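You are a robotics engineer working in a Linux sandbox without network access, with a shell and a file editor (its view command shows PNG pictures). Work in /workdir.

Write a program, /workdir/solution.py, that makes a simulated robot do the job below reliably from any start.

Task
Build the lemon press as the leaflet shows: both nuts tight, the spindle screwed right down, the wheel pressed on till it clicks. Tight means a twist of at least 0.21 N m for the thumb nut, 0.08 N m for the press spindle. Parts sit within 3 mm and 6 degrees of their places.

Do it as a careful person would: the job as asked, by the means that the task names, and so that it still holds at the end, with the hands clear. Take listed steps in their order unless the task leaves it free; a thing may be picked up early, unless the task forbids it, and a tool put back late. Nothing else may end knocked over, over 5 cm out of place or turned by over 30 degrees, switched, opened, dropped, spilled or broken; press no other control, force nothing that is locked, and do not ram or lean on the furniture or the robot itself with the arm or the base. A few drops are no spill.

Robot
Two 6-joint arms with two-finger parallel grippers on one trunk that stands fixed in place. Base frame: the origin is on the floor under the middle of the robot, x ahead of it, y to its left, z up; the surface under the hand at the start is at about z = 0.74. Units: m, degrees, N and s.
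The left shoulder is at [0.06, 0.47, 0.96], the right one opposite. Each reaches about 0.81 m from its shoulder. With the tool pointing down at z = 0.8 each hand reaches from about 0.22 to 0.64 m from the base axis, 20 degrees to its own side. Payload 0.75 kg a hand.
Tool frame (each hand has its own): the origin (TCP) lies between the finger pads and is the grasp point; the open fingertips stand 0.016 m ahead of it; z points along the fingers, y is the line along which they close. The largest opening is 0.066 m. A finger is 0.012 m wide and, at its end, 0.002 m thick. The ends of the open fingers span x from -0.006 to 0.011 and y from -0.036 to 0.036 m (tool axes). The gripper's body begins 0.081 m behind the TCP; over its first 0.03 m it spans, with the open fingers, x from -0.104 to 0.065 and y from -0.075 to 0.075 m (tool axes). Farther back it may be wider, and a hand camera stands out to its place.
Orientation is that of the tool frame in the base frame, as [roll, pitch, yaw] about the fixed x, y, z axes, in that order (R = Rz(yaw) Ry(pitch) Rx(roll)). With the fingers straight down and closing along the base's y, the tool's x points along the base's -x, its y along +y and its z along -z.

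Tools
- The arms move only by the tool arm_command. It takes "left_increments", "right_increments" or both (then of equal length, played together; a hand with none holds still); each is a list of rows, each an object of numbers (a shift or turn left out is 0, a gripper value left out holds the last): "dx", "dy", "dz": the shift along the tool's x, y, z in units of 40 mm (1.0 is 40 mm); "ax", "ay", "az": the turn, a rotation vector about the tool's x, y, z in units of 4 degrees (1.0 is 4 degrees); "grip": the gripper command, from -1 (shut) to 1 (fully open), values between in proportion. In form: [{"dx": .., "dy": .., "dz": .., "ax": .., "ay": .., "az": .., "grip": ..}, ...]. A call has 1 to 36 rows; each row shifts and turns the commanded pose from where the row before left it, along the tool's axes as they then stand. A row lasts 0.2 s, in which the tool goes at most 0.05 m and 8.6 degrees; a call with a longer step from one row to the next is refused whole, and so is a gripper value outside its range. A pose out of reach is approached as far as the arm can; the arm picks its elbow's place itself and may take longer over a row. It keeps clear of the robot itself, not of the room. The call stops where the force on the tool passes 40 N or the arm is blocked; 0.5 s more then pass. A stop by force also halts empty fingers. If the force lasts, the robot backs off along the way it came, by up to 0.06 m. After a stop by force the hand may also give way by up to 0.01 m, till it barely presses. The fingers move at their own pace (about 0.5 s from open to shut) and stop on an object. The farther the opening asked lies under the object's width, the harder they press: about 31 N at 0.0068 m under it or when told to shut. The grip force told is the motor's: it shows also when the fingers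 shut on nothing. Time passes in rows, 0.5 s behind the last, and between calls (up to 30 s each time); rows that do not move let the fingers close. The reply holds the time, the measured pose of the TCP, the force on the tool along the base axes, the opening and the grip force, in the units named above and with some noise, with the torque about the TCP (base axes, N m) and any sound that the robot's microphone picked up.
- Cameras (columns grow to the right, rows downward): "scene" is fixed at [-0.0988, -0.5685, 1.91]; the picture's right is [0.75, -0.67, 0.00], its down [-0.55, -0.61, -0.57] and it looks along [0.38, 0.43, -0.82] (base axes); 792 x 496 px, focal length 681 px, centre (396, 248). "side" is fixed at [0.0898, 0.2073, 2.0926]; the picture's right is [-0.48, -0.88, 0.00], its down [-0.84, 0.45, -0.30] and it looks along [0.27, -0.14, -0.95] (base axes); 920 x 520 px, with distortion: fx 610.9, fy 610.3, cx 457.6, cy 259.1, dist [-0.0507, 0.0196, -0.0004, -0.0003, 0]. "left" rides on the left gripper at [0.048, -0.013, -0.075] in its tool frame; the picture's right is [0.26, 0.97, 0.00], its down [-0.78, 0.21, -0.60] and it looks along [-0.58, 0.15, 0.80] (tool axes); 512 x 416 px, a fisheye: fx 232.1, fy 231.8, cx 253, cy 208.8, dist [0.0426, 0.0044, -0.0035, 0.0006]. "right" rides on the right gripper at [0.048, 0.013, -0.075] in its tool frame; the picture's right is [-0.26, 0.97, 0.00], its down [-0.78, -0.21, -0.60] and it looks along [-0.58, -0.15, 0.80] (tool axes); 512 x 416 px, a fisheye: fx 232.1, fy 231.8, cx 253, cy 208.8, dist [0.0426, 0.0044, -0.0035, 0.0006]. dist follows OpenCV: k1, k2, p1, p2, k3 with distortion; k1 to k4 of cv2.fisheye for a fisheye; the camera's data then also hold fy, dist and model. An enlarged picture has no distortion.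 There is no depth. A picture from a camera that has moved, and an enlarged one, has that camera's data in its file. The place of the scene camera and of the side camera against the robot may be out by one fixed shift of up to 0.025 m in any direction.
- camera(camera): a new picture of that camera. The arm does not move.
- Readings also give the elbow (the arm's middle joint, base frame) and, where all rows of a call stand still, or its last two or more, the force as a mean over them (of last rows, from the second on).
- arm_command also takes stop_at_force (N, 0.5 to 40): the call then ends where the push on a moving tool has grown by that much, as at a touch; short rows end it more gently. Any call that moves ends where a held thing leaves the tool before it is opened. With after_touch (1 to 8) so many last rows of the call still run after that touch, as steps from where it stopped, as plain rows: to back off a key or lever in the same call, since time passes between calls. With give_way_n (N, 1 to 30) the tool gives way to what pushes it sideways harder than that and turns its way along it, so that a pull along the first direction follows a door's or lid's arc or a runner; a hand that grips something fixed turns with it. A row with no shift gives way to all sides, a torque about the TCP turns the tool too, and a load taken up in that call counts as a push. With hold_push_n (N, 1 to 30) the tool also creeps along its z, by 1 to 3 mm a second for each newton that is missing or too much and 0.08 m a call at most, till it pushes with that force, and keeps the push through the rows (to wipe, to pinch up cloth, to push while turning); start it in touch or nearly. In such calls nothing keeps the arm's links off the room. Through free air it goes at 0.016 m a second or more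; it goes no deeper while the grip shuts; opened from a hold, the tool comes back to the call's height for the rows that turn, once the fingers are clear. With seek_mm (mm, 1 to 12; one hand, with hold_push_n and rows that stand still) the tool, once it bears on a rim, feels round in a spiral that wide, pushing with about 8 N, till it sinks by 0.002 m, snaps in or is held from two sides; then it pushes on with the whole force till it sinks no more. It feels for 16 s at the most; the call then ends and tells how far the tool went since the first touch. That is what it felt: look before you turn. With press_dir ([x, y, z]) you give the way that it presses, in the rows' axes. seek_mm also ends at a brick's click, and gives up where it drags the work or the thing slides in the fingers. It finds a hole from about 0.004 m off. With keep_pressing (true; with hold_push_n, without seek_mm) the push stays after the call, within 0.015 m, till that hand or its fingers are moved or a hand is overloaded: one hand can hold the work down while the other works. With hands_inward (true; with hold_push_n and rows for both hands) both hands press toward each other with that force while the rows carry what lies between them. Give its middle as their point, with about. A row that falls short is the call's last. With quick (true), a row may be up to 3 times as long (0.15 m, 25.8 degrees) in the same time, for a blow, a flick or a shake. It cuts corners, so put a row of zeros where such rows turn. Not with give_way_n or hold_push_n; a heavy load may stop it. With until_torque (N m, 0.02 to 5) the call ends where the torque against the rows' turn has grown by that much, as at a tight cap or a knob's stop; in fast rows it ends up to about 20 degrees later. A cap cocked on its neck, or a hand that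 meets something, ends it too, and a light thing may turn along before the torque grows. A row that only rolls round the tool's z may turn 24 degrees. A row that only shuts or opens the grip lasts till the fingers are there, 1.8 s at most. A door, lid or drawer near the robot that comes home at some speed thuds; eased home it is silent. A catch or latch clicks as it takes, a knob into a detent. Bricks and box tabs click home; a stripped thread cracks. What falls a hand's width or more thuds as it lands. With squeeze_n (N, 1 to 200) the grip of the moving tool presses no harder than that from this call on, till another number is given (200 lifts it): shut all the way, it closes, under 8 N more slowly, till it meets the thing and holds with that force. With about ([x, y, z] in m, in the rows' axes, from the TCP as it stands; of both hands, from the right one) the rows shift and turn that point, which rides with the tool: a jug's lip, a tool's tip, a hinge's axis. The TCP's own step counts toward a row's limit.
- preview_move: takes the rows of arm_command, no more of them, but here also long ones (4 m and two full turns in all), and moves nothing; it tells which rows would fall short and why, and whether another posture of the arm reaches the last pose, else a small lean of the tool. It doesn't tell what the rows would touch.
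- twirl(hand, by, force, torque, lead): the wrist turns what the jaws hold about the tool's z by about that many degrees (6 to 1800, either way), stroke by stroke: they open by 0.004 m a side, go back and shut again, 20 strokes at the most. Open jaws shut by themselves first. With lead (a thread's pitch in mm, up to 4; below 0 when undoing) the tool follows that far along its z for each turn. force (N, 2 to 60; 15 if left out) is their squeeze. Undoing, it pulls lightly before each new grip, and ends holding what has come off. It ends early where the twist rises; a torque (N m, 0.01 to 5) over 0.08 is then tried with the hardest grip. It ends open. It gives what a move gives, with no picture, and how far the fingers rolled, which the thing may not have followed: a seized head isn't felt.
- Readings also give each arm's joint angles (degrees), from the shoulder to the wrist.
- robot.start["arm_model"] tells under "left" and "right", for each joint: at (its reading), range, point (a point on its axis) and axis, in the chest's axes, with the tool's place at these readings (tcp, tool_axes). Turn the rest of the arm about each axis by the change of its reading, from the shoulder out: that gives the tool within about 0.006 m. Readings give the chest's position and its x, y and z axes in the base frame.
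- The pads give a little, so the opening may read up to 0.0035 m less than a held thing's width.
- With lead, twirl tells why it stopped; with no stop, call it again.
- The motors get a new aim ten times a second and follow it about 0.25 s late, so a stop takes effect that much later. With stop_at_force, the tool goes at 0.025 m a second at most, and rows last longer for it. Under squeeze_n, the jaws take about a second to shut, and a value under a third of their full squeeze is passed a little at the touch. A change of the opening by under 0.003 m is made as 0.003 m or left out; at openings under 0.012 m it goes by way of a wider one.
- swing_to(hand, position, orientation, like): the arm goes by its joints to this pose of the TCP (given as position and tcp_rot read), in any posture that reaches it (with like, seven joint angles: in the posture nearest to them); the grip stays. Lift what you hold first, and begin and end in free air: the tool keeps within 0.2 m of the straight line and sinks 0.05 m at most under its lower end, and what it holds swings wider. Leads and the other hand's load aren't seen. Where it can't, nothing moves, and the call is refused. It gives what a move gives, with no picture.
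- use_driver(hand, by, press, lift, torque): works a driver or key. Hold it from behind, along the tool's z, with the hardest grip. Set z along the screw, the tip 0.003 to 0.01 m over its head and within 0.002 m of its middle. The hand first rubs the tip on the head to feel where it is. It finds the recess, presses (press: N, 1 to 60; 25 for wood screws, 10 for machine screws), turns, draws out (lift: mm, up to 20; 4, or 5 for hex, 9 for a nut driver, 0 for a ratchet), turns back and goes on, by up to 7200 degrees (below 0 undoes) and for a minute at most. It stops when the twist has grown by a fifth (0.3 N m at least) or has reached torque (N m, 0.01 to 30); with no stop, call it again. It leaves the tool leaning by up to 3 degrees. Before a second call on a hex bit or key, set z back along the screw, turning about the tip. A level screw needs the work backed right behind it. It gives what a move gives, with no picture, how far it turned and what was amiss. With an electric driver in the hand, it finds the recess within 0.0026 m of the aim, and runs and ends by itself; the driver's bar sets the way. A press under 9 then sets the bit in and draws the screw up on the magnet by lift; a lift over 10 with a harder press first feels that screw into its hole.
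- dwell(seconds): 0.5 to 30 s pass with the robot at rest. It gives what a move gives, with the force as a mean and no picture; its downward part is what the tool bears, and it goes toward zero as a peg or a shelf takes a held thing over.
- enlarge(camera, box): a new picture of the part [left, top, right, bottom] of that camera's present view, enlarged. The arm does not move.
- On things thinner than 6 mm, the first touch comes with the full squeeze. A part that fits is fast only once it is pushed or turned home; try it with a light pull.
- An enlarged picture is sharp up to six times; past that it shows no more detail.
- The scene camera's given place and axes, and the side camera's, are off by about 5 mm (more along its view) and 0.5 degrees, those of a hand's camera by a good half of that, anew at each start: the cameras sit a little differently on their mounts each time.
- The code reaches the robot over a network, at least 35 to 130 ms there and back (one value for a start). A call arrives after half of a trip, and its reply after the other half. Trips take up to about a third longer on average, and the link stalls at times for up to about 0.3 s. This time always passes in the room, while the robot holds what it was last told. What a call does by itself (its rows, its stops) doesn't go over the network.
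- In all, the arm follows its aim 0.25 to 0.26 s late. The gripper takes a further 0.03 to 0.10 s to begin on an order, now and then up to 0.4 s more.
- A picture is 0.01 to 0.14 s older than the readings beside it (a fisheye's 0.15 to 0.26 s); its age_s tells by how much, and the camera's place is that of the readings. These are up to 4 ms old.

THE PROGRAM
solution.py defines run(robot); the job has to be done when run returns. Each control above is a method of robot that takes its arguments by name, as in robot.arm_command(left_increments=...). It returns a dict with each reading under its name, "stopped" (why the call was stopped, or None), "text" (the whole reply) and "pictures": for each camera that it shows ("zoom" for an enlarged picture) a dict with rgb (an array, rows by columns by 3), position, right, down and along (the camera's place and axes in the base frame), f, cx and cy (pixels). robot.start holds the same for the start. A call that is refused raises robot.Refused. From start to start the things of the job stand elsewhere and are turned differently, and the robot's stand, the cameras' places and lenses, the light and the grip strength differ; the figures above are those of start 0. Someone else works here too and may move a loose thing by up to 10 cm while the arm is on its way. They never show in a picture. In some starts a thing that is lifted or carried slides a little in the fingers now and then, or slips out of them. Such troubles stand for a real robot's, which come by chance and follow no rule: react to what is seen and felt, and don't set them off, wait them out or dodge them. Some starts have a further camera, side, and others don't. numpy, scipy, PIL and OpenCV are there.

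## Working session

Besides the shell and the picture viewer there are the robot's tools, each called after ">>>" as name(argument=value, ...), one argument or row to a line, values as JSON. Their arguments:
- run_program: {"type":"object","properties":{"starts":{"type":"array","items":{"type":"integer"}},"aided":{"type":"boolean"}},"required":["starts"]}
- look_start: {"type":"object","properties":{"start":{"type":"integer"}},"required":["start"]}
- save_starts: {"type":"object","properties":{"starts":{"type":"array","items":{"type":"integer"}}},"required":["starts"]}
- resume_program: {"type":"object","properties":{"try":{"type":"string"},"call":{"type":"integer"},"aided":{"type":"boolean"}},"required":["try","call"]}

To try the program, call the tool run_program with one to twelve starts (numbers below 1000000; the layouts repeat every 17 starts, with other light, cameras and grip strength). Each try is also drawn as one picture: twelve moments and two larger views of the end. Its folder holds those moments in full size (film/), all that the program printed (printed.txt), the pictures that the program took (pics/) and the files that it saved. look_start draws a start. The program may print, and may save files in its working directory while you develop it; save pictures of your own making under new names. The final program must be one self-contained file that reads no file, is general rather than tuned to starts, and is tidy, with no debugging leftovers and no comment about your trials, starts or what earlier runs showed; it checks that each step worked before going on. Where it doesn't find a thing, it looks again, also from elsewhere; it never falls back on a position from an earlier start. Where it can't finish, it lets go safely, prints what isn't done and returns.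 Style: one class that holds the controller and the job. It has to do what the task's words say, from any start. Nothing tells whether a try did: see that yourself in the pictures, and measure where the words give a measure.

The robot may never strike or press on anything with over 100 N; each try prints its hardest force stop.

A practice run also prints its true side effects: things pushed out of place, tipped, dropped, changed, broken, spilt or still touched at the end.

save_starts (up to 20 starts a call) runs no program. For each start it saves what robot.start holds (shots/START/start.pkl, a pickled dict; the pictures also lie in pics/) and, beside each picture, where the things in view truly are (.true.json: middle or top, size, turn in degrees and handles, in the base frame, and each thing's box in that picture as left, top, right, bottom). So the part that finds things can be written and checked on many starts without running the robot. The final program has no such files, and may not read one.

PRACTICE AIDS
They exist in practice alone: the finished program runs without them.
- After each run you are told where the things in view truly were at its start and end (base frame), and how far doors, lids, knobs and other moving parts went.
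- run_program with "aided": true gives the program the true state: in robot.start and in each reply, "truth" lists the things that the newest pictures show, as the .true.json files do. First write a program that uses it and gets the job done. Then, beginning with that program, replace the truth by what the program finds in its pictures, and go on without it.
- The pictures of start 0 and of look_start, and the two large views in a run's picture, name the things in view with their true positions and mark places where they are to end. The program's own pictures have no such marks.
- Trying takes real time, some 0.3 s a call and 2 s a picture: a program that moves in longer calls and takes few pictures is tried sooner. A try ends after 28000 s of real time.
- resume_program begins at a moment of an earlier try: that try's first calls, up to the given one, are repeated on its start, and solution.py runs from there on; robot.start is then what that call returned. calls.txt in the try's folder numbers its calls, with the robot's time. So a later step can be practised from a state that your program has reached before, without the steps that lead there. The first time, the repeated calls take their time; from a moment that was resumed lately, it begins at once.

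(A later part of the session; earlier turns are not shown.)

```bash
cd /workdir && cat src/50_motion.py
```

```text
    # ------------------------------------------------------------------------------------------------- motion

    @staticmethod
    def leads(arm, joints):
        """How far the aim has to lead each joint to overcome friction and weight: moving down, and moving up."""
        links = link_poses(arm.side, joints)
        lever = np.mean([length((links[k][:3, 3] - SHOULDER[arm.side])[:2]) for k in (3, 6)])
        elbow = (links[2][:2, 3] - SHOULDER[arm.side][:2]) @ links[0][:2, 0]
        down = [-0.14, -0.95 - 0.0018 * elbow - 0.0022 * lever, -0.72, -0.1, -0.22, -0.14]
        return np.array([down, [0.14, -0.3, -0.03, 0.1, 0.26, 0.14]]) + arm.trim

    def aims_along(self, arm, path):
        """The aims that make the joints follow a path of joint readings, one for each row."""
        aims, aim, last = [], arm.aim, arm.joints
        for joints in path:
            moving = np.abs(joints - last) > 0.04
            arm.heading = np.where(moving, np.sign(joints - last), arm.heading)
            down, up = self.leads(arm, joints)
            lead = np.where(arm.heading > 0, up, down)
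            if not aims and abs((last + lead - aim)[1]) > 0.8 and moving[1]:
                aims.append(np.where(moving, last + 0.85 * lead + 0.15 * (aim - last), aim))
            aim, last = np.where(moving, joints + lead, aim), np.where(moving, joints, last)
            aims.append(aim)
        return aims

    @staticmethod
    def rows_to(arm, aim):
        """The rows of arm_command that take the arm's aim to other joint angles."""
        for count in itertools.count(1):
            poses = [tool_pose(arm.side, joints) for joints in np.linspace(arm.aim, aim, count + 1)]
            steps = np.array([twist_between(*pair) for pair in zip(poses, poses[1:])])
            if length(steps[:, :3]).max() < 49 and length(steps[:, 3:]).max() < 8.5:
                arm.aim = aim
                return [dict(zip(("dx", "dy", "dz", "ax", "ay", "az"), (step / [40, 40, 40, 4, 4, 4]).tolist()))
                        for step in steps]

    def command(self, control, **arguments):
        """Calls one of the robot's controls and takes over its readings."""
        try:
            return self.note(control(**arguments))
        except self.robot.Refused as refusal:
            for arm in self.arms.values():
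                arm.aim, arm.aim_known = arm.joints, False
            raise self.Trouble(f"a move was refused: {refusal}") from refusal

    def play(self, moves, opening=None, **options):
        """Moves arms through their aims, given as (arm, aims), and raises Trouble if the robot stops the call."""
        rows = {arm.side: [row for aim in aims for row in self.rows_to(arm, aim)] for arm, aims in moves}
        count = max(map(len, rows.values()))
        for side_rows in rows.values():
            side_rows += [{"dx": 0.0}] * (count - len(side_rows))
            if opening is not None:
                side_rows[0] = dict(side_rows[0], grip=float(np.clip(2 * opening / WIDEST - 1, -1, 1)))
        for first in range(0, count, 36):
            reply = self.command(self.robot.arm_command, **options,
                                 **{side + "_increments": side_rows[first:first + 36] for side, side_rows in rows.items()})
            if reply["stopped"]:
                raise self.Trouble(f"the arm was stopped: {reply['stopped']}")
            if "out of reach" in reply["text"] or "leant on" in reply["text"]:
                for arm, _ in moves:
                    arm.aim, arm.aim_known = arm.joints, False
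                raise self.Trouble("the arm could not go where it was sent")
        return reply

    def follow(self, arm, path, opening=None, rest=0, **options):
        aims = self.aims_along(arm, path)
        return self.play([(arm, aims + aims[-1:] * rest)], opening, **options)

    def set_grip(self, arm, opening, **options):
        return self.play([(arm, [arm.aim])], opening, **options)

    @staticmethod
    def sweep(side, start, end, speed=38.0):
        """Joint angles for each row of a smooth move; the speed is the most millimetres in a row."""
        samples = [tool_pose(side, joints) for joints in np.linspace(start, end, 5)]
        steps = np.array([twist_between(*pair) for pair in zip(samples, samples[1:])])
        count = int(4 * max(length(steps[:, :3]).max() / speed, length(steps[:, 3:]).max() / 7.5)) + 2
        pace = np.minimum(np.minimum(np.arange(count) + 1, count - np.arange(count)), 2.0)
        return list(start + np.outer(np.cumsum(pace) / pace.sum(), end - start))

    def line(self, arm, start, end, speed):
        """Joint readings for each row of a straight move of the tool."""
        step = twist_between(start, end)
        count = int(max(length(step[:3]) / speed, length(step[3:]) / 4)) + 1
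        path = [self.joints_for(arm, start @ pose_of(step * (k + 1) / count)) for k in range(count)]
        if any(joints is None for joints in path):
            raise self.Trouble("a pose is out of reach")
        return path

    def learn_friction(self, arm, before):
        """After a free move: adapts the leads to how far the joints that moved have stayed behind their aims."""
        moved = arm.joints - before
        for joint in np.flatnonzero((np.abs(moved) > 0.25) & (np.sign(moved) == arm.heading)):
            way = int(moved[joint] > 0)
            miss = (arm.aim - arm.joints - self.leads(arm, arm.joints)[way])[joint]
            arm.trim[way, joint] += 0.15 * np.clip(miss, -0.4, 0.4)

    def settle(self, arm, goal, tolerance=0.7, spot=(0, 0, 0), lever=0.0, height=0.35):
        """Corrects the tool's pose at a spot in its axes, by those joints that gain more than their friction spoils.
        The lever tells how far from the spot a turn about the vertical matters, and height how much the height does."""
        weights = np.array([1, 1, height, 0.5, 0.5, max(0.3, lever * RADIAN)])
        for _ in range(4):
            here, before = self.where(arm) @ shift(*spot), arm.joints
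            miss = weights * (np.kron(np.eye(2), here[:3, :3]) @ twist_between(here, goal @ shift(*spot)))
            effects = weights[:, None] * (adjoint(shift(*-here[:3, 3])) @ joint_twists(arm.side, before + arm.errors[:6]))
            options = []
            for used in itertools.product((0, 1), repeat=6):
                change = np.linalg.lstsq(effects * used, miss, rcond=1e-4)[0] * used
                scatter = JOINT_SCATTER * used * np.where(np.sign(change) == arm.heading, 1, 1.7)
                options.append((length(np.r_[miss - effects @ change, scatter * length(effects.T)]), change))
            change = min(options, key=lambda option: option[0])[1]
            if length(miss) < tolerance or not change.any():
                return
            down, up = self.leads(arm, before)
            aim = np.where((change != 0) & (np.sign(change) != arm.heading), before + np.where(change > 0, up, down), arm.aim) + change
            arm.heading = np.where(change, np.sign(change), arm.heading)
            self.play([(arm, np.linspace(arm.aim, aim, 4)[1:])])
            self.learn_friction(arm, before)

    def roll(self, arm, degrees, pace=23.0, rest=0, **options):
        """Turns the wrist alone, clockwise as the tool looks; the pace is the most degrees in a row."""
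        count = int(abs(degrees) / pace) + 1
        rows = [{"az": degrees / count / 4}] * count + [{"az": 0.0}] * rest
        arm.aim = arm.aim + np.eye(6)[5] * degrees * JOINT_SIGNS[arm.side]
        return self.command(self.robot.arm_command, **options, **{arm.side + "_increments": rows})

    def push(self, arm, point, force):
        """Presses straight down at a point, by leading each joint as far as its friction and softness ask."""
        torques = -force * (adjoint(shift(*-point)) @ joint_twists(arm.side, arm.joints))[2] / RADIAN / 1000
        down, up = self.leads(arm, arm.joints)
        aim = arm.joints + (up + down) / 2 + np.clip(torques, -1, 1) * (up - down) / 2 + torques / STIFFNESS
        return self.play([(arm, np.linspace(arm.aim, aim, 5)[1:])])

    def slide(self, arm, goal, speed=12.0, **options):
        """Moves the tool straight to a pose."""
        return self.follow(arm, self.line(arm, self.where(arm), goal, speed), **options)

    def renew_aim(self, arm):
        """In free air: tells the robot outright an aim that holds the arm still, after a call that has left it unknown."""
        if not arm.aim_known:
            arm.aim, arm.aim_known, arm.heading = arm.joints + self.leads(arm, arm.joints).mean(axis=0), True, np.zeros(6)
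            pose = tool_pose(arm.side, arm.aim)
            self.command(self.robot.swing_to, hand=arm.side, position=(pose[:3, 3] / 1000).tolist(), like=np.insert(arm.aim, 2, 0).tolist(),
                         orientation=Rotation.from_matrix(pose[:3, :3]).as_euler("xyz", True).tolist())
            if not arm.aim_known:
                raise self.Trouble("the arm is not free to move")
```

```bash
cd /workdir && cat src/55_plan.py
```

```text
    # ----------------------------------------------------------------------------------------------- planning

    def map_clutter(self, views):
        """Finds the table's edges and the room that other things take: all that no view sees the table through."""
        grid = np.stack(np.meshgrid(np.arange(180, 820, 8.0), np.arange(-760, 700, 8.0), TABLE + np.arange(0, 300, 15.0),
                                    indexing="ij"), axis=-1).astype(np.float32)
        free, taken = np.zeros(grid.shape[:3], bool), np.zeros(grid.shape[:2], int)
        for view in views:
            self.revisit(view)
            table, dark = self.colour_map(view, "table"), self.colour_map(view, "dark")
            pixels = self.project(view.picture, place_points(invert(self.where(view.camera)), grid))
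            column, row = np.moveaxis(np.int32(pixels + 0.5).clip(0, np.subtract(dark.shape[::-1], 1)), -1, 0)
            inside = self.in_frame(view.picture, pixels)
            free |= inside & (cv2.erode(table, None) > 0.5)[row, column]
            known = self.silhouette(view, [body for body in self.bodies if body.shape and body.kind != "palm"])
            strange = cv2.dilate(np.maximum(np.maximum(table, dark), known), np.ones((5, 5))) < 0.3
            taken += (inside & strange[row, column])[..., 0]
        self.revisit(self.latest)
        bare = grid[cv2.morphologyEx(np.uint8(free[..., 0]), cv2.MORPH_OPEN, np.ones((3, 3))) > 0][:, 0]
        self.front, self.left_edge = np.percentile(bare[:, 0], 0.5) - 6, np.percentile(bare[:, 1], 99.8)
        on_top = (grid[..., 0, 0] > self.front + 12) & (grid[..., 0, 1] < self.left_edge - 12)
        apart = cKDTree(self.obstacles(*self.arms.values())[:, :2]).query(grid[..., 0, :2])[0] > 14
        columns = cv2.morphologyEx(np.uint8((taken > 0) & ~free[..., 0] & on_top & apart), cv2.MORPH_OPEN, np.ones((2, 2)))
        solid = np.logical_and.accumulate(~free, axis=2) & (cv2.dilate(columns, None) > 0)[..., None]
        self.clutter = np.vstack([PLATFORM, grid[solid & ~binary_erosion(solid)] + 7 * UP])

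    def obstacles(self, *apart):
        """Points on everything but these bodies and arms and what they carry."""
        left_out = {id(member) for body in apart for member in self.members(body)}
        return np.vstack([self.clutter] + [place_points(self.where(body), body.shape.skin[body.shape.normals[:, 2] > -0.9])
                                           for body in self.bodies if body.shape and id(body) not in left_out])

    def room(self, arm, pose, opening, points, load=None, grazing=False):
        """How far a hand at a pose, and a load in it, stay from the table and from the points; 30 at most.
        Fingers that are allowed to graze need only just clear the table."""
        parts = [(arm.palm, pose)] + [(finger, pose @ shift(y=sign * opening / 2)) for sign, finger in zip((-1, 1), arm.fingers)]
        least = 30.0
        for part, at in parts + ([(load, pose @ load.pose)] if load else []):
            shape = part.shape
            height = (shape.corners @ at[2, :3]).min() + at[2, 3] - TABLE
            least = min(least, 12 * (height - 1) if grazing and part.kind == "finger" else height)
            near = points[np.abs((points - at[:3, 3]) @ at[:3, 2] - shape.middle[2]) < shape.half[2] + least]
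            near = place_points(invert(at), near)
            gaps = (np.abs(near - shape.middle) - shape.half).max(axis=1)
            least = min(least, -depth_in(shape.planes, near[gaps < least]).max(initial=-30))
        return least

    def effort(self, arm, poses, reserve=True):
        """How hard a hand finds it to take these poses: stretch, lean and twist. Infinite if it cannot,
        or if that leaves no reserve for corrections."""
        joints, spare = [], reserve * np.array([5, 4, 9, 5, 5, 5])
        for pose in poses:
            joints.append(self.joints_for(arm, pose))
            if joints[-1] is None or np.any(joints[-1] < LOWEST_JOINTS + spare) or np.any(joints[-1] > HIGHEST_JOINTS - spare):
                return np.inf
        _, _, elbow, roll, pitch, twist = np.abs(joints).T
        return ((max(0, 55 - elbow.min()) / 22) ** 2 + (angle_between(poses[0][:3, 2], -UP) / 40) ** 2
                + (twist.max() / 170) ** 4 + (roll.max() / 90) ** 2 + max(0, 30 - pitch.min()) / 15)

    @staticmethod
    def pick_poses(pose, rise):
        """The tool's poses for taking a thing: standing off, coming in, grasping, lifting."""
        return [pose @ shift(z=-STAND_OFF), pose @ shift(z=-STAND_OFF / 2), pose, shift(z=rise) @ pose]

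    @staticmethod
    def put_poses(pose, goal):
        """The tool's poses for putting a thing in: hovering, going down, letting go, backing off."""
        return [shift(z=goal.entry + HOVER) @ pose, shift(z=goal.entry / 2 + goal.drop) @ pose,
                shift(z=goal.drop) @ pose, shift(z=goal.drop) @ pose @ shift(z=-STAND_OFF)]

    def plan(self, body, start, goal, fresh=False):
        """The best arm, grasp and seat for taking a body from a pose, or from the hand that holds it, to a goal."""
        holder = next((arm for arm in self.arms.values() if arm.held is body and arm.side in goal.sides and not fresh), None)
        if holder and goal.parent and (holder.grasp.use not in goal.uses or self.is_askew(holder)):
            return None
        if holder:
            choices = [(holder, Record(**dict(vars(holder.grasp), pose=invert(body.pose))))]
        else:
            choices = [(self.arms[side], grasp) for side in goal.sides for grasp in GRASPS[body.kind] if grasp.use in goal.uses]
        seats, known, options = goal.seat @ np.array(goal.alike), {}, []
        rise = body.rise if fresh or all(arm.held is not body for arm in self.arms.values()) else 0

        def cached(name, arm, pose, compute):
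            key = name, arm.side, (pose[:3].round(2) + 0.0).tobytes()
            if key not in known:
                known[key] = compute()
            return known[key]

        for arm, grasp in choices:
            pick = start @ grasp.pose
            first = 0.0 if holder else self.effort(arm, self.pick_poses(pick, rise)) if pick[2, 2] < -0.55 else np.inf
            if first < np.inf:
                for seat, put in zip(seats, self.where(goal.parent) @ seats @ grasp.pose):
                    if put[2, 2] < -0.55:
                        second = cached("effort", arm, put, lambda: self.effort(arm, self.put_poses(put, goal), not holder))
                        wrist = abs(self.twist_of(arm, put) - self.twist_of(arm, pick)) / 400
                        options.append(Record(cost=first + second + wrist + grasp.cost, arm=arm, grasp=grasp, seat=seat, pick=pick, put=put))
        points = self.obstacles(body, *self.arms.values())
        at_pick = points if rise else self.obstacles(body, self.other(body.parent))
        own, best = place_points(start, body.shape.skin), None
        for option in sorted((option for option in options if option.cost < np.inf), key=lambda option: option.cost):
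            if best and option.cost > best.cost - 0.02:
                break
            arm, grasp = option.arm, option.grasp
            room = cached("put", arm, option.put, lambda: min(
                self.room(arm, shift(z=3 * bool(holder)) @ pose, grasp.width + 2 * RELEASE, points, grazing=True)
                for pose in self.put_poses(option.put, goal))) + bool(holder)
            if room > 1.2 and not holder:
                room = min(room, cached("pick", arm, option.pick, lambda: min(
                    [self.room(arm, pose, grasp.opening, at_pick, grazing=True) for pose in self.pick_poses(option.pick, rise)]
                    + [30 * (self.room(arm, option.pick, grasp.opening, own) > 1.2)])))
            option.cost += max(0, 7 - room) / 6 + max(0, 18 - room) / 60
            if room > 1.2 and (best is None or option.cost < best.cost):
                best = option
        return best

    @staticmethod
    def twist_of(arm, pose):
        """Roughly the wrist's angle for a pose of the tool."""
        outward = pose[:2, 3] - SHOULDER[arm.side][:2]
        return np.arctan2(outward[0] * pose[1, 1] - outward[1] * pose[0, 1], outward @ pose[:2, 1]) / RADIAN % 360 - 90

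    def free_poses(self, body, sides, keep_clear):
        """Poses in which a body has room on the table, those first that are roomy, near and handy for these arms."""
        spots = np.array(list(itertools.product(np.arange(self.front, 640, 12), np.arange(-620, self.left_edge, 12))))
        others = cKDTree(np.vstack([self.obstacles(body, *self.arms.values())[:, :2], *keep_clear]))

        def spare(points):
            return np.minimum(others.query(points)[0], np.minimum(points[:, 0] - self.front, self.left_edge - points[:, 1]) + 8)

        room = spare(spots) - body.shape.half[:2].min()
        cost = (np.maximum(0, 45 - room) + length(spots - self.where(body)[:2, 3]) / 20
                + sum(np.abs(length(spots - SHOULDER[side][:2]) - 420).clip(70) for side in sides) / 3)
        tried = []
        for spot in spots[np.argsort(cost)][room[np.argsort(cost)] > 9]:
            if len(tried) < 8 and all(length(spot - other) > 40 for other in tried):
                poses = [on_table(*spot, yaw) @ shift(*-place_points(resting, body.shape.middle)[:2]) @ resting
                         for resting, period in RESTINGS[body.kind] for yaw in range(0, period or 1, 30)]
                poses = [pose for pose in poses if spare(place_points(pose, body.shape.skin[::5])[:, :2]).min() > 9]
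                tried += [spot] * bool(poses)
                yield from poses

    def raised(self, arm, pose, height, pull):
        """Joint readings for the tool lifted to a height and drawn toward the shoulder, at least by the pull."""
        inward, rise = unit((SHOULDER[arm.side] - pose[:3, 3]) * [1, 1, 0]), max(0, height - pose[2, 3])
        for distance in np.arange(pull, 300 * bool(rise or pull), 10):
            joints = self.joints_for(arm, shift(*inward * distance + rise * UP) @ pose)
            if joints is not None and joints[2] > LOWEST_JOINTS[2] + 5:
                return joints
        return self.line(arm, pose, pose, 1)[0]

    def exposure(self, arm, path):
        """What a way costs: its length, and with a load also how far that would fall and how near to the table's edge."""
        if not arm.held:
            return len(path)
        x, y, z = np.transpose([place_points(self.pose_for(arm, joints) @ arm.held.pose, arm.held.shape.middle) for joints in path[::2]])
        return len(path) * np.mean(1 + 6 * (z - TABLE) / np.minimum(x - self.front, self.left_edge - y).clip(30, 200))

    def low_stops(self, arm, goal):
        """Poses on the way to a goal up to which a load may be carried without rising much."""
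        step, height = self.line(arm, goal, goal, 1)[0] - arm.joints, self.where(arm)[2, 3] + 15
        poses = [self.pose_for(arm, arm.joints + share * step) for share in (0.35, 0.6) if arm.held and goal[2, 3] > height + 50]
        poses = [shift(z=height - pose[2, 3]) @ pose for pose in poses]
        return [pose for pose in poses if self.effort(arm, [pose]) < np.inf]

    def route(self, arm, goal, opening):
        """Joint readings, one for each row, that take the tool to a pose clear of everything."""
        start, points = self.where(arm), self.obstacles(arm)
        slack = np.array([self.room(arm, pose, opening, points, arm.held) - 3 for pose in (start, goal)])

        def is_clear(path, margin):
            for k in np.argsort(np.arange(len(path)) % 4, kind="stable"):
                pose = self.pose_for(arm, path[k])
                away = [length(pose[:3, 3] - at[:3, 3]) + angle_between(pose[:3, 0], at[:3, 0]) for at in (start, goal)]
                if self.room(arm, pose, opening, points, arm.held) < min(margin, *(slack + 0.1 * np.array(away))):
                    return False
            return True

        def paths_between(first, last):
            for height, (slant, pull) in itertools.product(TABLE + np.array([0, 70, 110, 150, 190, 230, 280, 330]),
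                                                           ((0, 0), (0, 70), (30, 30), (70, 70), (0, 160), (30, 160))):
                stops = [arm.joints] + [self.raised(arm, *stop) for stop in ((first, 0, 0), (first, height, slant), (first, height, pull),
                                                                             (last, height, pull), (last, height, slant), (last, 0, 0))]
                stops += self.line(arm, goal, goal, 1)
                yield [joints for pair in zip(stops, stops[1:]) if np.abs(pair[1] - pair[0]).max() > 0.3
                       for joints in self.sweep(arm.side, *pair)] or stops[-1:]

        def roomier(pose):
            asides = [pose] + [shift(*step, 10) @ pose for step in circle(30, corners=12)]
            return max((aside for aside in asides if aside is pose or self.effort(arm, [aside], False) < np.inf),
                       key=lambda aside: min(20, self.room(arm, aside, opening, points, arm.held)))

        for margins, sidestep in (((22, 12, 5), False), ((12, 5, 1), True)):
            ends = [map(roomier, (start, goal))] if sidestep else [(first, goal) for first in [start] + self.low_stops(arm, goal)]
            paths = sorted((path for pair in ends for path in paths_between(*pair)), key=lambda path: self.exposure(arm, path))
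            for margin, path in itertools.product(margins, paths):
                if is_clear(path, margin):
                    return path
        raise self.Trouble("there is no clear way for the hand")

    def travel(self, arm, goal, opening=None):
        """Takes the tool to a pose through free air. An arm that is too hemmed in to renew its aim does so there."""
        with contextlib.suppress(self.Trouble):
            self.renew_aim(arm)
        path = self.route(arm, goal, max(arm.opening, opening or 0))
        before = path[max(0, len(path) - 3)]
        self.follow(arm, path, opening, rest=1)
        self.learn_friction(arm, before)
        arm.parked = False
        self.renew_aim(arm)

    def park(self, *arms):
        for arm in arms:
            if not arm.parked:
                self.travel(arm, leaning(arm.side, SHOULDER[arm.side] * [1, 0.8, 1] + [190, 0, 50]))
                arm.parked = True
```

```bash
cd /workdir && cat src/60_handling.py
```

```text
    # ----------------------------------------------------------------------------------------------- handling

    def look(self, arm):
        arm.view = self.make_view(self.robot.camera(camera=arm.side)["pictures"][arm.side], arm.camera)
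        return arm.view

    def confirm(self, view, body, *spreads):
        """Looks for a body where it should be, allowing it more play only where that fits clearly better.
        True if it shows there in its colours."""
        recall = best = self.remember()
        needed = 0.55
        for spread in spreads or [np.zeros(6)]:
            self.loosen(body, spread)
            share = self.observe(view, body)
            if share > needed and self.resemblance(view, [body])[1] > max(0.15, 1.1 - share):
                best, needed = self.remember(), share + 0.13
            recall()
            if needed > 0.88:
                break
        best()
        return best is not recall

    def root_of(self, body):
        return body if body.parent is None or body.parent.kind == "arm" else self.root_of(body.parent)

    def sight(self, view, body):
        """True if a resting body, or what it stands in, shows about where it should be."""
        root = self.root_of(body)
        if root.parent is not None:
            return self.confirm(view, body, *SLIPS)
        nudge = FLAT * [1, 1, 0, 0, 0, 40 / root.shape.radius]
        found = self.confirm(view, root, 0.4 * nudge, 4 * nudge)
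        return found if root is body else self.confirm(view, body)

    def shows(self, arm, marks):
        """True if enough of one of the marks lies open to the arm's camera to tell where it is."""
        return any(len(self.edges(arm.view, mark.shape, invert(self.where(arm.camera)) @ self.where(mark),
                                  self.screens(arm.camera, mark))[0]) > 70 for mark in marks)

    def vantage(self, arm, hover, marks):
        """The pose nearest to a hover from which the marks show past the load."""
        points = self.obstacles(arm, self.other(arm))
        offsets = sorted(itertools.product((0, -45, 45, -90, 90), (0, -45, 45, -90, 90), (0, 45, 120, 160)), key=length)
        try:
            for offset in offsets:
                pose = shift(*offset) @ hover
                if self.effort(arm, [pose]) < np.inf and (not any(offset) or self.room(arm, pose, arm.opening, points, arm.held) > 8):
                    arm.joints = self.joints_for(arm, pose)
                    if self.shows(arm, marks):
                        return pose
        finally:
            arm.joints = self.latest.stances[BOTH.index(arm.side)][0]
        return hover

    def holds(self, arm, view):
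        return arm.opening > arm.grasp.width - 7 and self.confirm(view, arm.held, *SLIPS)

    @staticmethod
    def is_askew(arm):
        """True if the load has turned or slid so far in the fingers that it has to be taken anew."""
        tilt = angle_between(arm.held.pose[:3, 2], arm.grasp.pose[2, :3])
        slide = place_points(arm.held.pose, arm.grasp.pose[:3, 3])
        return tilt > 20 or (arm.grasp.use == "twirl" and (tilt > 6 or length(slide * [1.6, 0, 1]) > 5.5))

    def watch_load(self, arm, marks=()):
        """Looks how the load sits in the fingers and where the marks are that it is to meet."""
        view = self.look(arm)
        if not self.holds(arm, view):
            raise self.Trouble(f"the {arm.held.kind} is not in the fingers as it should be")
        if marks and not any([self.sight(view, marks[0])] + [self.confirm(view, mark) for mark in marks[1:]]) \
                and self.shows(arm, marks):
            self.lost = self.root_of(marks[0])
            raise self.Trouble(f"the {marks[0].kind} is not where it was")

    def close_in(self, arm, body, grasp):
        """Brings the open fingers round a body by sight and shuts them."""
        planned = self.where(body) @ grasp.pose
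        self.travel(arm, planned @ shift(z=-STAND_OFF), grasp.opening)
        for distance in (STAND_OFF / 2, 0):
            if not self.sight(self.look(arm), body):
                self.lost = body
                raise self.Trouble(f"the {body.kind} is not where it was")
            goal = self.where(body) @ grasp.pose
            if np.abs(twist_between(planned, goal)).max() > 9:
                raise self.Trouble(f"the {body.kind} has been moved")
            if not distance:
                self.settle(arm, goal @ shift(z=-STAND_OFF / 2), 2.5)
            self.slide(arm, goal @ shift(z=-distance - 1), 7, rest=1)
        self.settle(arm, goal, 0.9 if grasp.use == "twirl" else 1.2, height=0.6)
        self.set_grip(arm, 0)
        if abs(arm.opening + 1.5 - grasp.width) > 4:
            self.let_go(arm, grasp.opening)
            self.lost = body
            raise self.Trouble(f"the fingers missed the {body.kind}")

    def pick(self, arm, body, grasp):
        """Takes a body from where it rests, or from the other hand."""
        giver = self.other(arm)
        if giver.held is not body:
            self.park(giver)
        self.close_in(arm, body, grasp)
        along = twist_between(self.where(arm), self.where(body) @ grasp.pose) * [1, 0, 1, 0, 1, 0]
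        self.put(body, arm, pose_of(along) @ invert(grasp.pose), [0.5, 0.25, 0.5, 1.5, 0.7, 0.7], kept=[1, 0, 1, 0, 1, 0])
        arm.held, arm.grasp = body, grasp
        if giver.held is body:
            self.let_go(giver, giver.grasp.opening + 10)
            self.park(giver)
        else:
            self.slide(arm, shift(z=body.rise) @ self.where(arm), 6, rest=1)
        self.watch_load(arm)

    def let_go(self, arm, opening):
        arm.held, arm.aim_known = None, False
        self.set_grip(arm, opening)
        self.slide(arm, self.where(arm) @ shift(z=-STAND_OFF), 9, rest=1)

    def other(self, arm):
        return self.arms["right" if arm.side == "left" else "left"]

    def lower(self, arm, pose, speed=4.0):
        """Goes down to a pose in short stages, pressing a little if need be, and tells how far above it the tool stays."""
        distance = self.where(arm)[2, 3] - pose[2, 3]
        for height in np.linspace(distance, 0, int(max(distance, 0) / 18) + 2)[1:]:
            stage = shift(z=height) @ pose
            self.slide(arm, stage, speed)
            lag = self.where(arm)[2, 3] - stage[2, 3]
            if lag > (5 if height else 2):
                self.play([(arm, [arm.aim + (self.line(arm, stage, stage, 1)[0] - arm.joints) * min(1, 6 / lag)])])
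                if self.where(arm)[2, 3] > stage[2, 3] + 5:
                    break
        return self.where(arm)[2, 3] - pose[2, 3]

    def above(self, arm, goal, seat, height):
        """The tool's pose that holds its load at a height over its seat."""
        return self.where(goal.parent) @ shift(z=height) @ seat @ invert(arm.held.pose)

    def line_up(self, arm, goal, seat, aside=(0, 0)):
        """Brings the load's foot by sight to just over where it enters."""
        for _ in range(3):
            self.slide(arm, self.above(arm, goal, seat, goal.entry + 7), 6, rest=1)
            before = self.above(arm, goal, seat, 0)
            self.watch_load(arm, goal.marks)
            if np.abs(twist_between(before, self.above(arm, goal, seat, 0))).max() < 2.5:
                break
        foot = place_points(arm.held.pose @ invert(seat), (seat @ shift(*arm.held.shape.middle))[:3, 3] * [1, 1, 0]
                            + UP * place_points(seat, arm.held.shape.corners)[:, 2].min())
        self.settle(arm, shift(*aside) @ self.above(arm, goal, seat, goal.entry + 3), 0.7, foot,
                    arm.held.shape.half[0] * (arm.held.kind not in ROUND))

    def enter(self, arm, goal, seat):
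        """Starts the load into its seat, trying a little aside where it bears on a rim or gives way in the fingers."""
        depth = min(goal.lead_in, goal.entry - goal.drop)
        for aside in itertools.islice(goal.pecks, len(PECKS)):
            self.line_up(arm, goal, seat, aside)
            if goal.parent and self.is_askew(arm):
                self.back_out(arm, goal, seat, "has shifted in the fingers")
            lag = self.lower(arm, shift(*aside) @ self.above(arm, goal, seat, goal.entry - depth))
            if depth < 4:
                return
            if lag < 0.5 * depth:
                self.watch_load(arm)
                load = invert(self.where(goal.parent)) @ self.where(arm.held)
                if place_points(load - seat, arm.held.shape.corners)[:, 2].max() < goal.entry - depth + goal.slack:
                    return
        self.back_out(arm, goal, seat, "does not go in")

    def back_out(self, arm, goal, seat, complaint):
        """Lifts a load that is stuck straight out of its seat, and raises Trouble."""
        load = invert(self.where(goal.parent)) @ self.where(arm.held)
        rise = goal.entry + HOVER - place_points(load - seat, arm.held.shape.corners)[:, 2].min()
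        self.slide(arm, shift(z=rise) @ self.where(arm), 7)
        raise self.Trouble(f"the {arm.held.kind} {complaint}")

    def put_in(self, arm, goal, seat):
        """Lowers the load into its seat and lets go."""
        body = arm.held
        self.enter(arm, goal, seat)
        if self.lower(arm, self.above(arm, goal, seat, goal.drop - 1.5), 6) > 4.5:
            self.back_out(arm, goal, seat, "sticks on its way in")
        if goal.drop:
            self.slide(arm, shift(z=1.5) @ self.where(arm), 3)
        self.release(arm, goal, seat)
        self.check_seat(arm, body, goal)

    def release(self, arm, goal, seat):
        self.put(arm.held, goal.parent, seat, goal.play, kept=FLAT * (goal.parent is None))
        arm.held.rise = max(RISE, goal.entry + 10)
        self.let_go(arm, arm.grasp.width + 2 * RELEASE)

    @staticmethod
    def seated(body, goal):
        """True if the belief has the body in its seat."""
        if goal.parent is None or body.parent is not goal.parent or goal.loose:
            return False
        offset = place_points(body.pose, body.shape.middle) - place_points(goal.seat, body.shape.middle)
        offset[2] -= np.clip(offset[2], 0, goal.thread)
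        turns = [twist_between(goal.seat @ alike, body.pose)[3:] * [1, 1, body.kind not in ROUND] for alike in goal.alike]
        return length(offset) < 2.2 + 1.5 * goal.play[0] and length(np.array(turns)).min() < 5

    def check_seat(self, arm, body, goal):
        """Raises Trouble unless the body shows in its seat."""
        view = self.look(arm)
        for mark in goal.marks:
            self.confirm(view, mark)
        recall = self.remember()
        if not (self.confirm(view, body, *SEAT_DOUBTS) if goal.parent else self.sight(view, body)):
            self.lost = body
            raise self.Trouble(f"the {body.kind} is not where it was put")
        if goal.parent:
            if not self.seated(body, goal):
                raise self.Trouble(f"the {body.kind} is not seated")
            recall()
            self.confirm(view, body)

    @staticmethod
    def goal_for(body, parent, seat, **details):
        """Where a body is to go. Heights are counted from the seat: at the entry it meets its counterpart, at the drop
        it is let go, at the thread it begins to screw. It goes freely by the lead-in at least, and has caught on
        something if a corner stays behind by more than the slack. The play tells how loosely it sits. The marks are
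        looked at on the way in. A push fit is loose until it has snapped in."""
        return Record(**{**dict(parent=parent, seat=seat, alike=ALIKE[body.kind], entry=0.0, drop=0.0, thread=0.0,
                                lead_in=7.0, slack=5.5, play=FLAT * [0.4, 0.4, 0, 0, 0, 0.5], marks=[], loose=False,
                                sides=BOTH, uses=("carry", "twirl"), pecks=itertools.cycle(PECKS), finish=None), **details})

    def nudge(self, body):
        """Presses the shut fingertips lightly on top of a body that no grasp fits, and draws it toward free room."""
        skin, points = place_points(body.pose, body.shape.skin), self.obstacles(body, *self.arms.values())
        others, top = cKDTree(points), skin[skin[:, 2] > skin[:, 2].max() - 2].mean(axis=0)
        step = max(at_height(circle(30, corners=16), 0), key=lambda step: others.query(skin + step)[0].clip(0, 30).mean())
        strokes = [(arm, [shift(*at) @ touch.pose for at in (RISE * UP, -3 * UP, step - 3 * UP, step + RISE * UP)])
                   for arm in self.arms.values() for touch in pinches(top - step / 15, ALL_ROUND, LEANS, 0, 0)]
        for arm, poses in sorted(strokes, key=lambda pair: self.effort(*pair) + abs(pair[1][0][:3, 1] @ unit(step))):
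            if self.effort(arm, poses) < np.inf and min(self.room(arm, pose, 0, points) for pose in poses) > 1:
                self.park(self.other(arm))
                self.travel(arm, poses[0], 0)
                self.settle(arm, poses[0], 1.2, height=1)
                path = [joints for pair in zip(poses, poses[1:]) for joints in self.line(arm, *pair, 3)]
                return self.follow(arm, path)

    def set_aside(self, body, goal, keep_clear=()):
        """Moves a body to a free spot on the table from where one grasp takes it to its goal, if it has one.
        For a body that has fallen over, it may have to do if that grasp sets it upright."""
        start, holders = self.where(body), [arm for arm in self.arms.values() if arm.held is body]
        rightings = (False, True) if max((start @ alike)[2, 2] for alike in goal.alike) > -0.7 else (True,)
        if not holders and not self.plan(body, start, self.goal_for(body, None, shift(z=2) @ start, uses=ON_TABLE)):
            self.lost = body
            if body.parent is None and body.last_seen is not None:
                self.nudge(body)
            raise self.Trouble(f"the {body.kind} lies out of the hands' reach")
        for righting, sides in itertools.product(rightings, dict.fromkeys([tuple(goal.sides), BOTH, *zip(BOTH)])):
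            for pose in self.free_poses(body, sides, keep_clear):
                stop = self.goal_for(body, None, pose, uses=ON_TABLE, sides=[arm.side for arm in holders] or BOTH)
                onward = self.goal_for(body, None, on_table(*pose[:2, 3]), uses=ON_TABLE) if righting else goal
                if self.plan(body, start, stop) and (goal.seat is None or self.plan(body, pose, onward, fresh=True)):
                    return self.carry(body, stop)
        self.lost = body
        for arm in holders:
            self.put_down(arm)
        raise self.Trouble(f"no hand can take the {body.kind} where it belongs")

    def fetch(self, body, goal):
        """Takes a body and holds it over its goal; gives the arm and the seat."""
        if self.is_missing(body):
            self.lost = self.root_of(body)
            raise self.Trouble(f"the {self.lost.kind} has not been found")
        plan = self.plan(body, self.where(body), goal)
        for _ in range(2):
            if plan is None:
                self.set_aside(body, goal)
                plan = self.plan(body, self.where(body), goal)
        if plan and plan.arm.held is not body:
            self.pick(plan.arm, body, plan.grasp)
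            plan = self.plan(body, self.where(body), goal)
        if plan is None:
            raise self.Trouble(f"the {body.kind} cannot be taken to its place from where it is")
        arm, seat = plan.arm, plan.seat
        if goal.parent:
            body.places = [(goal.parent, seat)] + [place for place in body.places if place[0] is not goal.parent]
        self.park(self.other(arm))
        hover = self.above(arm, goal, seat, goal.entry + HOVER)
        vantage = self.vantage(arm, hover, goal.marks) if goal.marks else hover
        self.travel(arm, vantage)
        self.watch_load(arm, goal.marks)
        moved = self.above(arm, goal, seat, goal.entry + HOVER)
        if np.abs(twist_between(vantage, moved)).max() > 8:
            self.travel(arm, moved)
        return arm, seat

    def carry(self, body, goal):
        if not self.seated(body, goal):
            arm, seat = self.fetch(body, goal)
            (goal.finish or self.put_in)(arm, goal, seat)

    def persist(self, action, *arguments):
        """Tries an action until it works, and between tries sorts out what has gone wrong."""
        for tries_left in range(8, -1, -1):
            try:
                return action(*arguments)
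            except self.Trouble:
                if not tries_left:
                    raise
            self.recover()

    def put_down(self, arm):
        """Lowers whatever the fingers hold onto a free part of the table until it touches, and lets go."""
        body, tool = arm.held, self.where(arm)
        height = length(place_points(body.pose, body.shape.corners)).max() + 10
        for spot in self.free_poses(body, [arm.side], ()):
            for pose in (shift(*spot[:3, 3] - self.where(body)[:3, 3]) @ tool, leaning(arm.side, spot[:3, 3])):
                steps = [shift(z=TABLE + z - pose[2, 3]) @ pose for z in np.arange(height, 20, -5)]
                if self.effort(arm, steps) < np.inf and self.room(arm, steps[-1], WIDEST, self.obstacles(arm), grazing=True) > 3:
                    self.travel(arm, steps[0])
                    any(self.lower(arm, step) > 3.5 for step in steps)
                    self.put(body, None, self.where(body), np.zeros(6))
                    return self.let_go(arm, min(WIDEST, arm.opening + 20))
        raise self.Trouble(f"there is no room to put the {body.kind} down")

    def recover(self):
        """Frees a hand whose load is gone or askew, and searches for what is missing."""
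        for arm in self.arms.values():
            if arm.held and not self.holds(arm, self.look(arm)):
                self.lost = arm.held
                if arm.opening > 0.2:
                    self.put_down(arm)
                else:
                    self.put(self.lost, None, self.where(self.lost), np.zeros(6))
                    arm.held = None
        if self.lost and all(arm.held is not self.lost for arm in self.arms.values()):
            self.search(self.lost)
        self.lost = None
```

```bash
cd /workdir && cat src/70_job.py; cat final.py
```

```text
    # ---------------------------------------------------------------------------------------------- searching

    def view_from(self, arm, pose):
        self.park(self.other(arm))
        self.travel(arm, pose, None if arm.held else WIDEST)
        return self.look(arm)

    def scan(self, stations):
        """Views of the table from those stations at which the hands have room."""
        poses = [(self.arms[side], shift(x, sign * y, z) @ turn("y", 180 - tilt) @ turn("z", sign * twist))
                 for side, sign in zip(BOTH, (-1, 1)) for x, y, z, tilt, twist in stations]
        return [self.view_from(arm, pose) for arm, pose in poses
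                if self.room(arm, pose, WIDEST, self.obstacles(*self.arms.values()), arm.held) > 20]

    def survey(self):
        """Finds the parts and what else stands on the table, and calibrates the arms on them.
        A part that stays hidden is searched for again when its turn comes."""
        views, missing = [], [body for body in self.bodies if body.kind in RESTINGS and body.parent is None]
        for stations in STATIONS:
            if missing:
                views += self.scan(stations)
                for view in views[::2]:
                    self.revisit(view)
                    for finger in view.camera.parent.fingers:
                        self.observe(view, finger)
                missing = [body for body in missing if not self.find(body, views, RESTINGS[body.kind][:1])]
        if self.is_missing(self.base):
            raise self.Trouble("the base cannot be found")
        self.map_clutter(views)

    def look_round(self, spot):
        """Views of a spot from up to three sides, by the hand that is nearer to it."""
        arm, views = min(self.arms.values(), key=lambda arm: length(spot - SHOULDER[arm.side]) + 150 * bool(arm.held)), []
        for twist in (0, 70, -70):
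            poses = [leaning(arm.side, spot, tilt, twist) @ shift(z=-distance) for distance in (140, 210, 280) for tilt in range(0, 49, 12)]
            pose = next((pose for pose in poses if self.effort(arm, [pose]) < np.inf
                         and self.room(arm, pose, WIDEST, self.obstacles(arm), arm.held) > 25), None)
            if pose is not None:
                views.append(self.view_from(arm, pose))
        return views

    def add_up(self, views, test, *arguments):
        """The sum of what a test gives in each of the views."""
        total = 0
        for view in views:
            self.revisit(view)
            total += test(view, *arguments)
        self.revisit(self.latest)
        return total

    def find_underside(self, nut, views):
        """An upturned nut also fits the edges of an upright one; only the cone on its underside tells them apart."""
        upturned, upright = sorted((nut.pose, nut.pose @ RESTINGS["nut"][1][0]), key=lambda pose: pose[2, 2])
        if upright[2, 2] > 0.95:
            shares = []
            for pose in (upright, upturned):
                self.put(nut, None, pose, 0.5 * FLAT, kept=FLAT)
                shares.append(self.add_up(views, lambda view: getattr(self.fit(view, nut), "share", 0)))
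            if shares[1] < 0.8 * shares[0]:
                self.put(nut, None, upright, 0.5 * FLAT, kept=FLAT)

    def search_near(self, body, pose, restings):
        """Looks for a body round a pose: where it is believed to lie, in the places made for it, and anywhere else."""
        spot = place_points(pose, body.shape.middle) * [1, 1, 0] + (TABLE + 30) * UP
        views = self.look_round(spot)
        lies = body.parent is None and abs(place_points(body.pose, body.shape.corners)[:, 2].min() - TABLE) < 2
        if not (lies and self.add_up(views, self.sight, body) > 1):
            for parent, seat in body.places:
                if length(self.where(parent)[:3, 3] - spot) < 200:
                    self.put(body, parent, seat, np.zeros(6))
                    if not self.add_up(views, self.sight, self.root_of(parent)):
                        self.search(self.root_of(parent))
                    if self.add_up(views, self.confirm, body, *SEAT_DOUBTS) > 1:
                        return True
            self.put(body, None, AWAY, np.zeros(6))
            body.rise = RISE
            if not self.find_anyhow(body, views, restings):
                return False
        if body.kind == "nut":
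            self.find_underside(body, views)
        return True

    def search(self, body):
        """Looks for a body near where it last was, then all over the table."""
        if not self.is_missing(body):
            body.last_seen = self.where(body)
        restings = RESTINGS[body.kind]
        if body.last_seen is not None:
            restings = [(turn("z", yaw_of(body.last_seen @ invert(resting)) - period / 2) @ resting, period) for resting, period in restings]
            if self.search_near(body, body.last_seen, restings):
                return
        if not any(self.find_anyhow(body, self.scan(stations), restings) and self.search_near(body, body.pose, restings)
                   for stations in STATIONS):
            raise self.Trouble(f"the {body.kind} cannot be found")
        skin = self.skin_of(body, body.pose)[0]
        own = cKDTree(skin[:, :2]).query(self.clutter[:, :2])[0] < 22
        if self.clutter[own, 2].max(initial=0) < skin[:, 2].max() + 60:
            self.clutter = self.clutter[~own]

    # ------------------------------------------------------------------------------------------------ the base

    def base_path(self, target, bend):
        """Poses of the base on its way to a target; the bend tells how late it moves sideways."""
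        start = self.where(self.base)
        step = np.r_[target[:2, 3] - start[:2, 3], yaw_of(invert(start) @ target)]
        return [on_table(*np.r_[start[:2, 3], yaw_of(start)] + step * [share, share ** bend, share ** bend])
                for share in np.linspace(0, 1, 25)]

    def awkwardness(self, pose, most_overhang=21):
        """How badly a base at this pose suits the arms: the left works upright all over the pan, the right at its rod."""
        left, right = (arm.parent.pose[:2, 3] for arm in self.arms.values())
        left, right, rod = length(np.array([pose[:2, 3] - left, pose[:2, 3] - right, (pose @ shift(ROD_OFFSET))[:2, 3] - right]))
        overhang = self.front - place_points(pose, self.base.shape.corners[:12])[:, 0].min()
        return (2 * max(0, left - 535) + 0.5 * max(0, right - 570) + 2 * max(0, overhang + 8) + 0.5 * abs(yaw_of(pose) + 90)
                + 20 * max(0, left - 565) + 10 * max(0, rod - 565) + 8 * max(0, overhang - most_overhang))

    def is_as_handy(self, target, allowance):
        """True if the base stands so well, or so near to the target, that drawing it there would gain little."""
        pose = self.where(self.base)
        return (self.awkwardness(pose) < self.awkwardness(target) + allowance
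                or length(place_points(pose - target, self.base.shape.corners)).max() < 8)

    def plan_base(self):
        """The way to the handiest place that the base can be drawn to without meeting anything but the nuts."""
        others = cKDTree(self.obstacles(self.base, *self.nuts, *self.arms.values())[:, :2])
        outline = self.base.shape.points[self.base.shape.points[:, 2] < 2]
        least = min(5, others.query(place_points(self.where(self.base), outline)[:, :2])[0].min() - 1)
        targets = [on_table(*pose) for pose in itertools.product(range(320, 460, 4), range(-40, 170, 4), range(-120, -59, 10))]
        best, best_cost = None, np.inf
        for cost, target in sorted(((self.awkwardness(target, 13), target) for target in targets), key=lambda pair: pair[0]):
            if cost >= best_cost:
                break
            spare = others.query(place_points(target, outline)[:, :2])[0].min()
            cost += 2 * max(0, 25 - spare)
            if spare > 5 and cost < best_cost:
                for path in (self.base_path(target, bend) for bend in (1, 2.5, 0.5)):
                    if others.query(np.vstack([place_points(pose, outline)[:, :2] for pose in path]))[0].min() > least:
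                        best, best_cost = path, cost
                        break
        if best is None:
            raise self.Trouble("there is no room for the base within reach")
        return best

    def rod_grasp(self, arm, path):
        """The grasp of the rod on an arm's side that serves all along the base's way."""
        points = self.obstacles(*self.arms.values(), self.base)
        own, other = self.skin_of(self.base, path[0])[0], self.other(arm)
        hand = np.vstack([place_points(self.where(part), part.shape.skin) for part in (other.palm, *other.fingers)])
        grasps = [grasp for grasp in GRASPS["base"] if (grasp.pose[0, 3] > 0) == (arm.side == "right")]
        efforts = [self.effort(arm, self.pick_poses(path[0] @ grasp.pose, 0) + self.pick_poses(path[-1] @ grasp.pose, 0))
                   + abs((path[0] @ grasp.pose)[0, 0]) for grasp in grasps]
        for k in np.argsort(efforts)[:np.isfinite(efforts).sum()]:
            pose, opening = path[0] @ grasps[k].pose, grasps[k].opening
            if (self.room(arm, pose, opening, own) > 4 and min(self.room(arm, at, opening, points) for at in self.pick_poses(pose, 0)) > 6
                    and self.room(arm, pose, opening, hand) > 25):
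                return grasps[k]
        raise self.Trouble("the base's rods are out of reach")

    def draw_base_near(self):
        """Clears the nuts out of the way and draws the base by both rods to where the hands can work upright."""
        path = self.plan_base()
        if self.is_as_handy(path[-1], 22):
            return
        swept = [place_points(pose, self.base.shape.skin[::20])[:, :2] for pose in path[::3] + [on_table(self.front + 95, 10, 90)]]
        self.nuts.sort(key=lambda nut: -self.where(nut)[1, 3])
        for nut, side in zip(self.nuts, BOTH):
            if min(length(points - self.where(nut)[:2, 3]).min() for points in swept) < 40:
                self.set_aside(nut, self.goal_for(nut, None, None, sides=[side]), swept)
        arms = list(self.arms.values())
        self.park(*arms)
        try:
            for arm in arms:
                arm.grasp = self.rod_grasp(arm, path)
                self.close_in(arm, self.base, arm.grasp)
            grips = [invert(self.where(self.base)) @ self.where(arm) for arm in arms]
            path = [pose @ pose_of(share * twist_between(path[0], self.where(self.base))) for pose, share in zip(path, np.linspace(1, 0, len(path)))]
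            self.play([(arm, self.aims_along(arm, [self.line(arm, pose @ grip, pose @ grip, 1)[0] for pose in path]))
                       for arm, grip in zip(arms, grips)])
            self.play([(arm, np.linspace(arm.aim, arm.aim + self.line(arm, path[-1] @ grip, path[-1] @ grip, 1)[0] - arm.joints, 4))
                       for arm, grip in zip(arms, grips)])
        finally:
            holding = [arm for arm in arms if 2 < arm.opening < 12]
            if len(holding) == 2:
                left, right = (place_points(self.where(arm), np.array([3, 0, 4.1])) for arm in arms)
                self.put(self.base, None, on_table(*(left + right)[:2] / 2, np.arctan2(*(right - left)[1::-1]) / RADIAN),
                         FLAT * [2, 2, 0, 0, 0, 1])
            for arm in holding:
                self.play([(arm, [arm.joints + self.leads(arm, arm.joints).mean(axis=0)])])
                self.let_go(arm, arm.grasp.opening)
        for arm in arms:
            if not self.sight(self.look(arm), self.base):
                self.lost = self.base
                raise self.Trouble("the base is not where it was drawn to")
        if not self.is_as_handy(path[-1], 30):
            raise self.Trouble("the base has not come along")

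    # ------------------------------------------------------------------------------------------------- the job

    def fit_pan(self):
        """The base is drawn near before the pan goes on, and again after it, as the pan may have been in its way.
        Where it cannot be drawn near, the press is built where it stands."""
        with contextlib.suppress(self.Trouble):
            self.persist(self.draw_base_near)
        self.persist(self.carry, self.pan, self.goal_for(self.pan, self.base, shift(z=PLATE_TOP), entry=8, marks=[self.base]))
        with contextlib.suppress(self.Trouble):
            self.persist(self.draw_base_near)

    def fit_staves(self):
        for stave, angle in zip(self.staves, range(90, 450, 36)):
            seat = turn("z", angle) @ shift(POCKET_RADIUS, 0, PAN_FLOOR) @ turn("z", 90)
            self.persist(self.carry, stave, self.goal_for(stave, self.pan, seat, entry=BOSS_TOP - PAN_FLOOR, marks=[self.base, self.pan],
                                                          play=[0.4, 0.4, 0.1, 0.5, 0.5, 1.5]))

    def fit_hoop(self):
        seat = shift(z=PAN_FLOOR + STAVE_LENGTH + 3 - HOOP_HEIGHT)
        self.persist(self.carry, self.hoop, self.goal_for(self.hoop, self.pan, seat, entry=12, drop=5, marks=[self.base, self.pan],
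                                                          play=[0.7, 0.7, 0.2, 0.2, 0.2, 0]))

    def fit_ram(self):
        self.persist(self.carry, self.ram, self.goal_for(self.ram, self.pan, shift(z=BOSS_TOP), entry=54, slack=2.8,
                                                         marks=[self.base, self.pan, self.hoop], play=[0.8, 0.8, 0.2, 0.1, 0.1, 0]))

    def fit_tubes(self):
        for tube, x in zip(self.tubes, (-ROD_OFFSET, ROD_OFFSET)):
            self.persist(self.carry, tube, self.goal_for(tube, self.base, shift(x, 0, PLATE_TOP), entry=ROD_TOP - PLATE_TOP,
                                                         marks=[self.base, self.pan]))

    def fit_beam(self):
        height = PLATE_TOP + TUBE_LENGTH
        self.persist(self.carry, self.beam, self.goal_for(self.beam, self.base, shift(z=height), entry=ROD_TOP - height,
                                                          marks=[self.base, self.pan, *self.tubes], play=[0.3, 0.3, 0.2, 0.2, 0.1, 0.2]))

    def fit_nuts(self):
        height = PLATE_TOP + TUBE_LENGTH + BEAM_HEIGHT
        for nut, x, side in zip(self.nuts, (-ROD_OFFSET, ROD_OFFSET), BOTH):
            goal = self.goal_for(nut, self.base, shift(x, 0, height), entry=ROD_TOP - height, lead_in=4.5, thread=8.7,
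                                 uses=["twirl"], sides=[side], marks=[self.base, self.beam], finish=self.start_thread,
                                 pitch=1.25, torque=0.21, grip=HARD_GRIP)
            self.persist(self.carry, nut, goal)
            self.persist(self.screw_home, nut, goal)

    def offer(self, arm, goal, seat):
        """The load stays where it is, for the other hand to take."""

    def bring_spindle(self, goal):
        """The spindle lies on its side, so the right hand takes it by the thread and offers its collar to the left.
        If it sits askew in the left hand, that hands it back first."""
        left, meeting = self.arms["left"], shift(self.where(self.base)[0, 3], 0, TABLE + 205) @ turn("x", -45)
        if not self.seated(self.spindle, goal) and not self.plan(self.spindle, self.where(self.spindle), goal):
            for side in BOTH if left.held is self.spindle else ["right"]:
                self.carry(self.spindle, self.goal_for(self.spindle, None, meeting, uses=["offer"], sides=[side], finish=self.offer))
        self.carry(self.spindle, goal)

    def fit_spindle(self):
        height = PLATE_TOP + BOSS_TOP + RAM_HEIGHT + THREAD_LENGTH
        goal = self.goal_for(self.spindle, self.base, shift(z=height), entry=PLATE_TOP + TUBE_LENGTH + BEAM_HEIGHT + THREAD_LENGTH - height,
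                             thread=10.0, uses=["twirl"], sides=["left"], marks=[self.base, self.beam], finish=self.start_thread,
                             pitch=2.0, torque=0.08, grip=LIGHT_GRIP)
        self.persist(self.bring_spindle, goal)
        self.persist(self.screw_home, self.spindle, goal)

    def press_on(self, arm, goal, seat):
        """Sets the load on its peg and presses ever harder until it clicks."""
        body, goal.loose = arm.held, True
        self.enter(arm, goal, seat)
        self.lower(arm, self.above(arm, goal, seat, 2))
        try:
            for force in (8, 13, *range(17, 40, 3)):
                if goal.loose:
                    self.push(arm, self.where(body)[:3, 3], force)
                    goal.loose = not self.has_clicked()
        except self.Trouble:
            goal.loose = not self.has_clicked()
        self.push(arm, self.where(body)[:3, 3], 0)
        if goal.loose:
            raise self.Trouble(f"the {body.kind} does not click")
        self.release(arm, goal, seat)
        self.check_seat(arm, body, goal)

    def has_clicked(self):
        return "snap" in self.latest.heard or "click" in self.latest.heard

    def fit_wheel(self):
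        goal = self.goal_for(self.wheel, self.spindle, shift(z=COLLAR_HEIGHT), entry=STUB_TOP - COLLAR_HEIGHT, loose=True,
                             marks=[self.base, self.beam, self.spindle], play=[1, 1, 1, 1, 1, 0], finish=self.press_on)
        self.persist(self.carry, self.wheel, goal)

    def stand_down(self):
        """Puts down what the hands still hold and takes them clear."""
        for arm in self.arms.values():
            try:
                if arm.held and arm.opening > 0.2:
                    self.put_down(arm)
                elif arm.opening < 12:
                    self.let_go(arm, 30)
                arm.held = None
                self.park(arm)
            except self.Trouble as trouble:
                print(f"The {arm.side} hand is not clear: {trouble}.")

    def build(self):
        """Goes through the leaflet's steps and tells what is not done, should one of them fail."""
        steps = [("finding the parts", self.survey), ("the pan", self.fit_pan), ("the staves", self.fit_staves),
                 ("the hoop", self.fit_hoop), ("the ram", self.fit_ram), ("the tubes", self.fit_tubes), ("the beam", self.fit_beam),
                 ("the nuts", self.fit_nuts), ("the spindle", self.fit_spindle), ("the wheel", self.fit_wheel)]
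        try:
            while steps:
                steps[0][1]()
                del steps[0]
            print("The press is built.")
        except self.Trouble as trouble:
            print(f"Stopped because {trouble}. Not done: {', '.join(name for name, _ in steps)}.")
        self.stand_down()
def run(robot):
    PressBuilder(robot).build()
```

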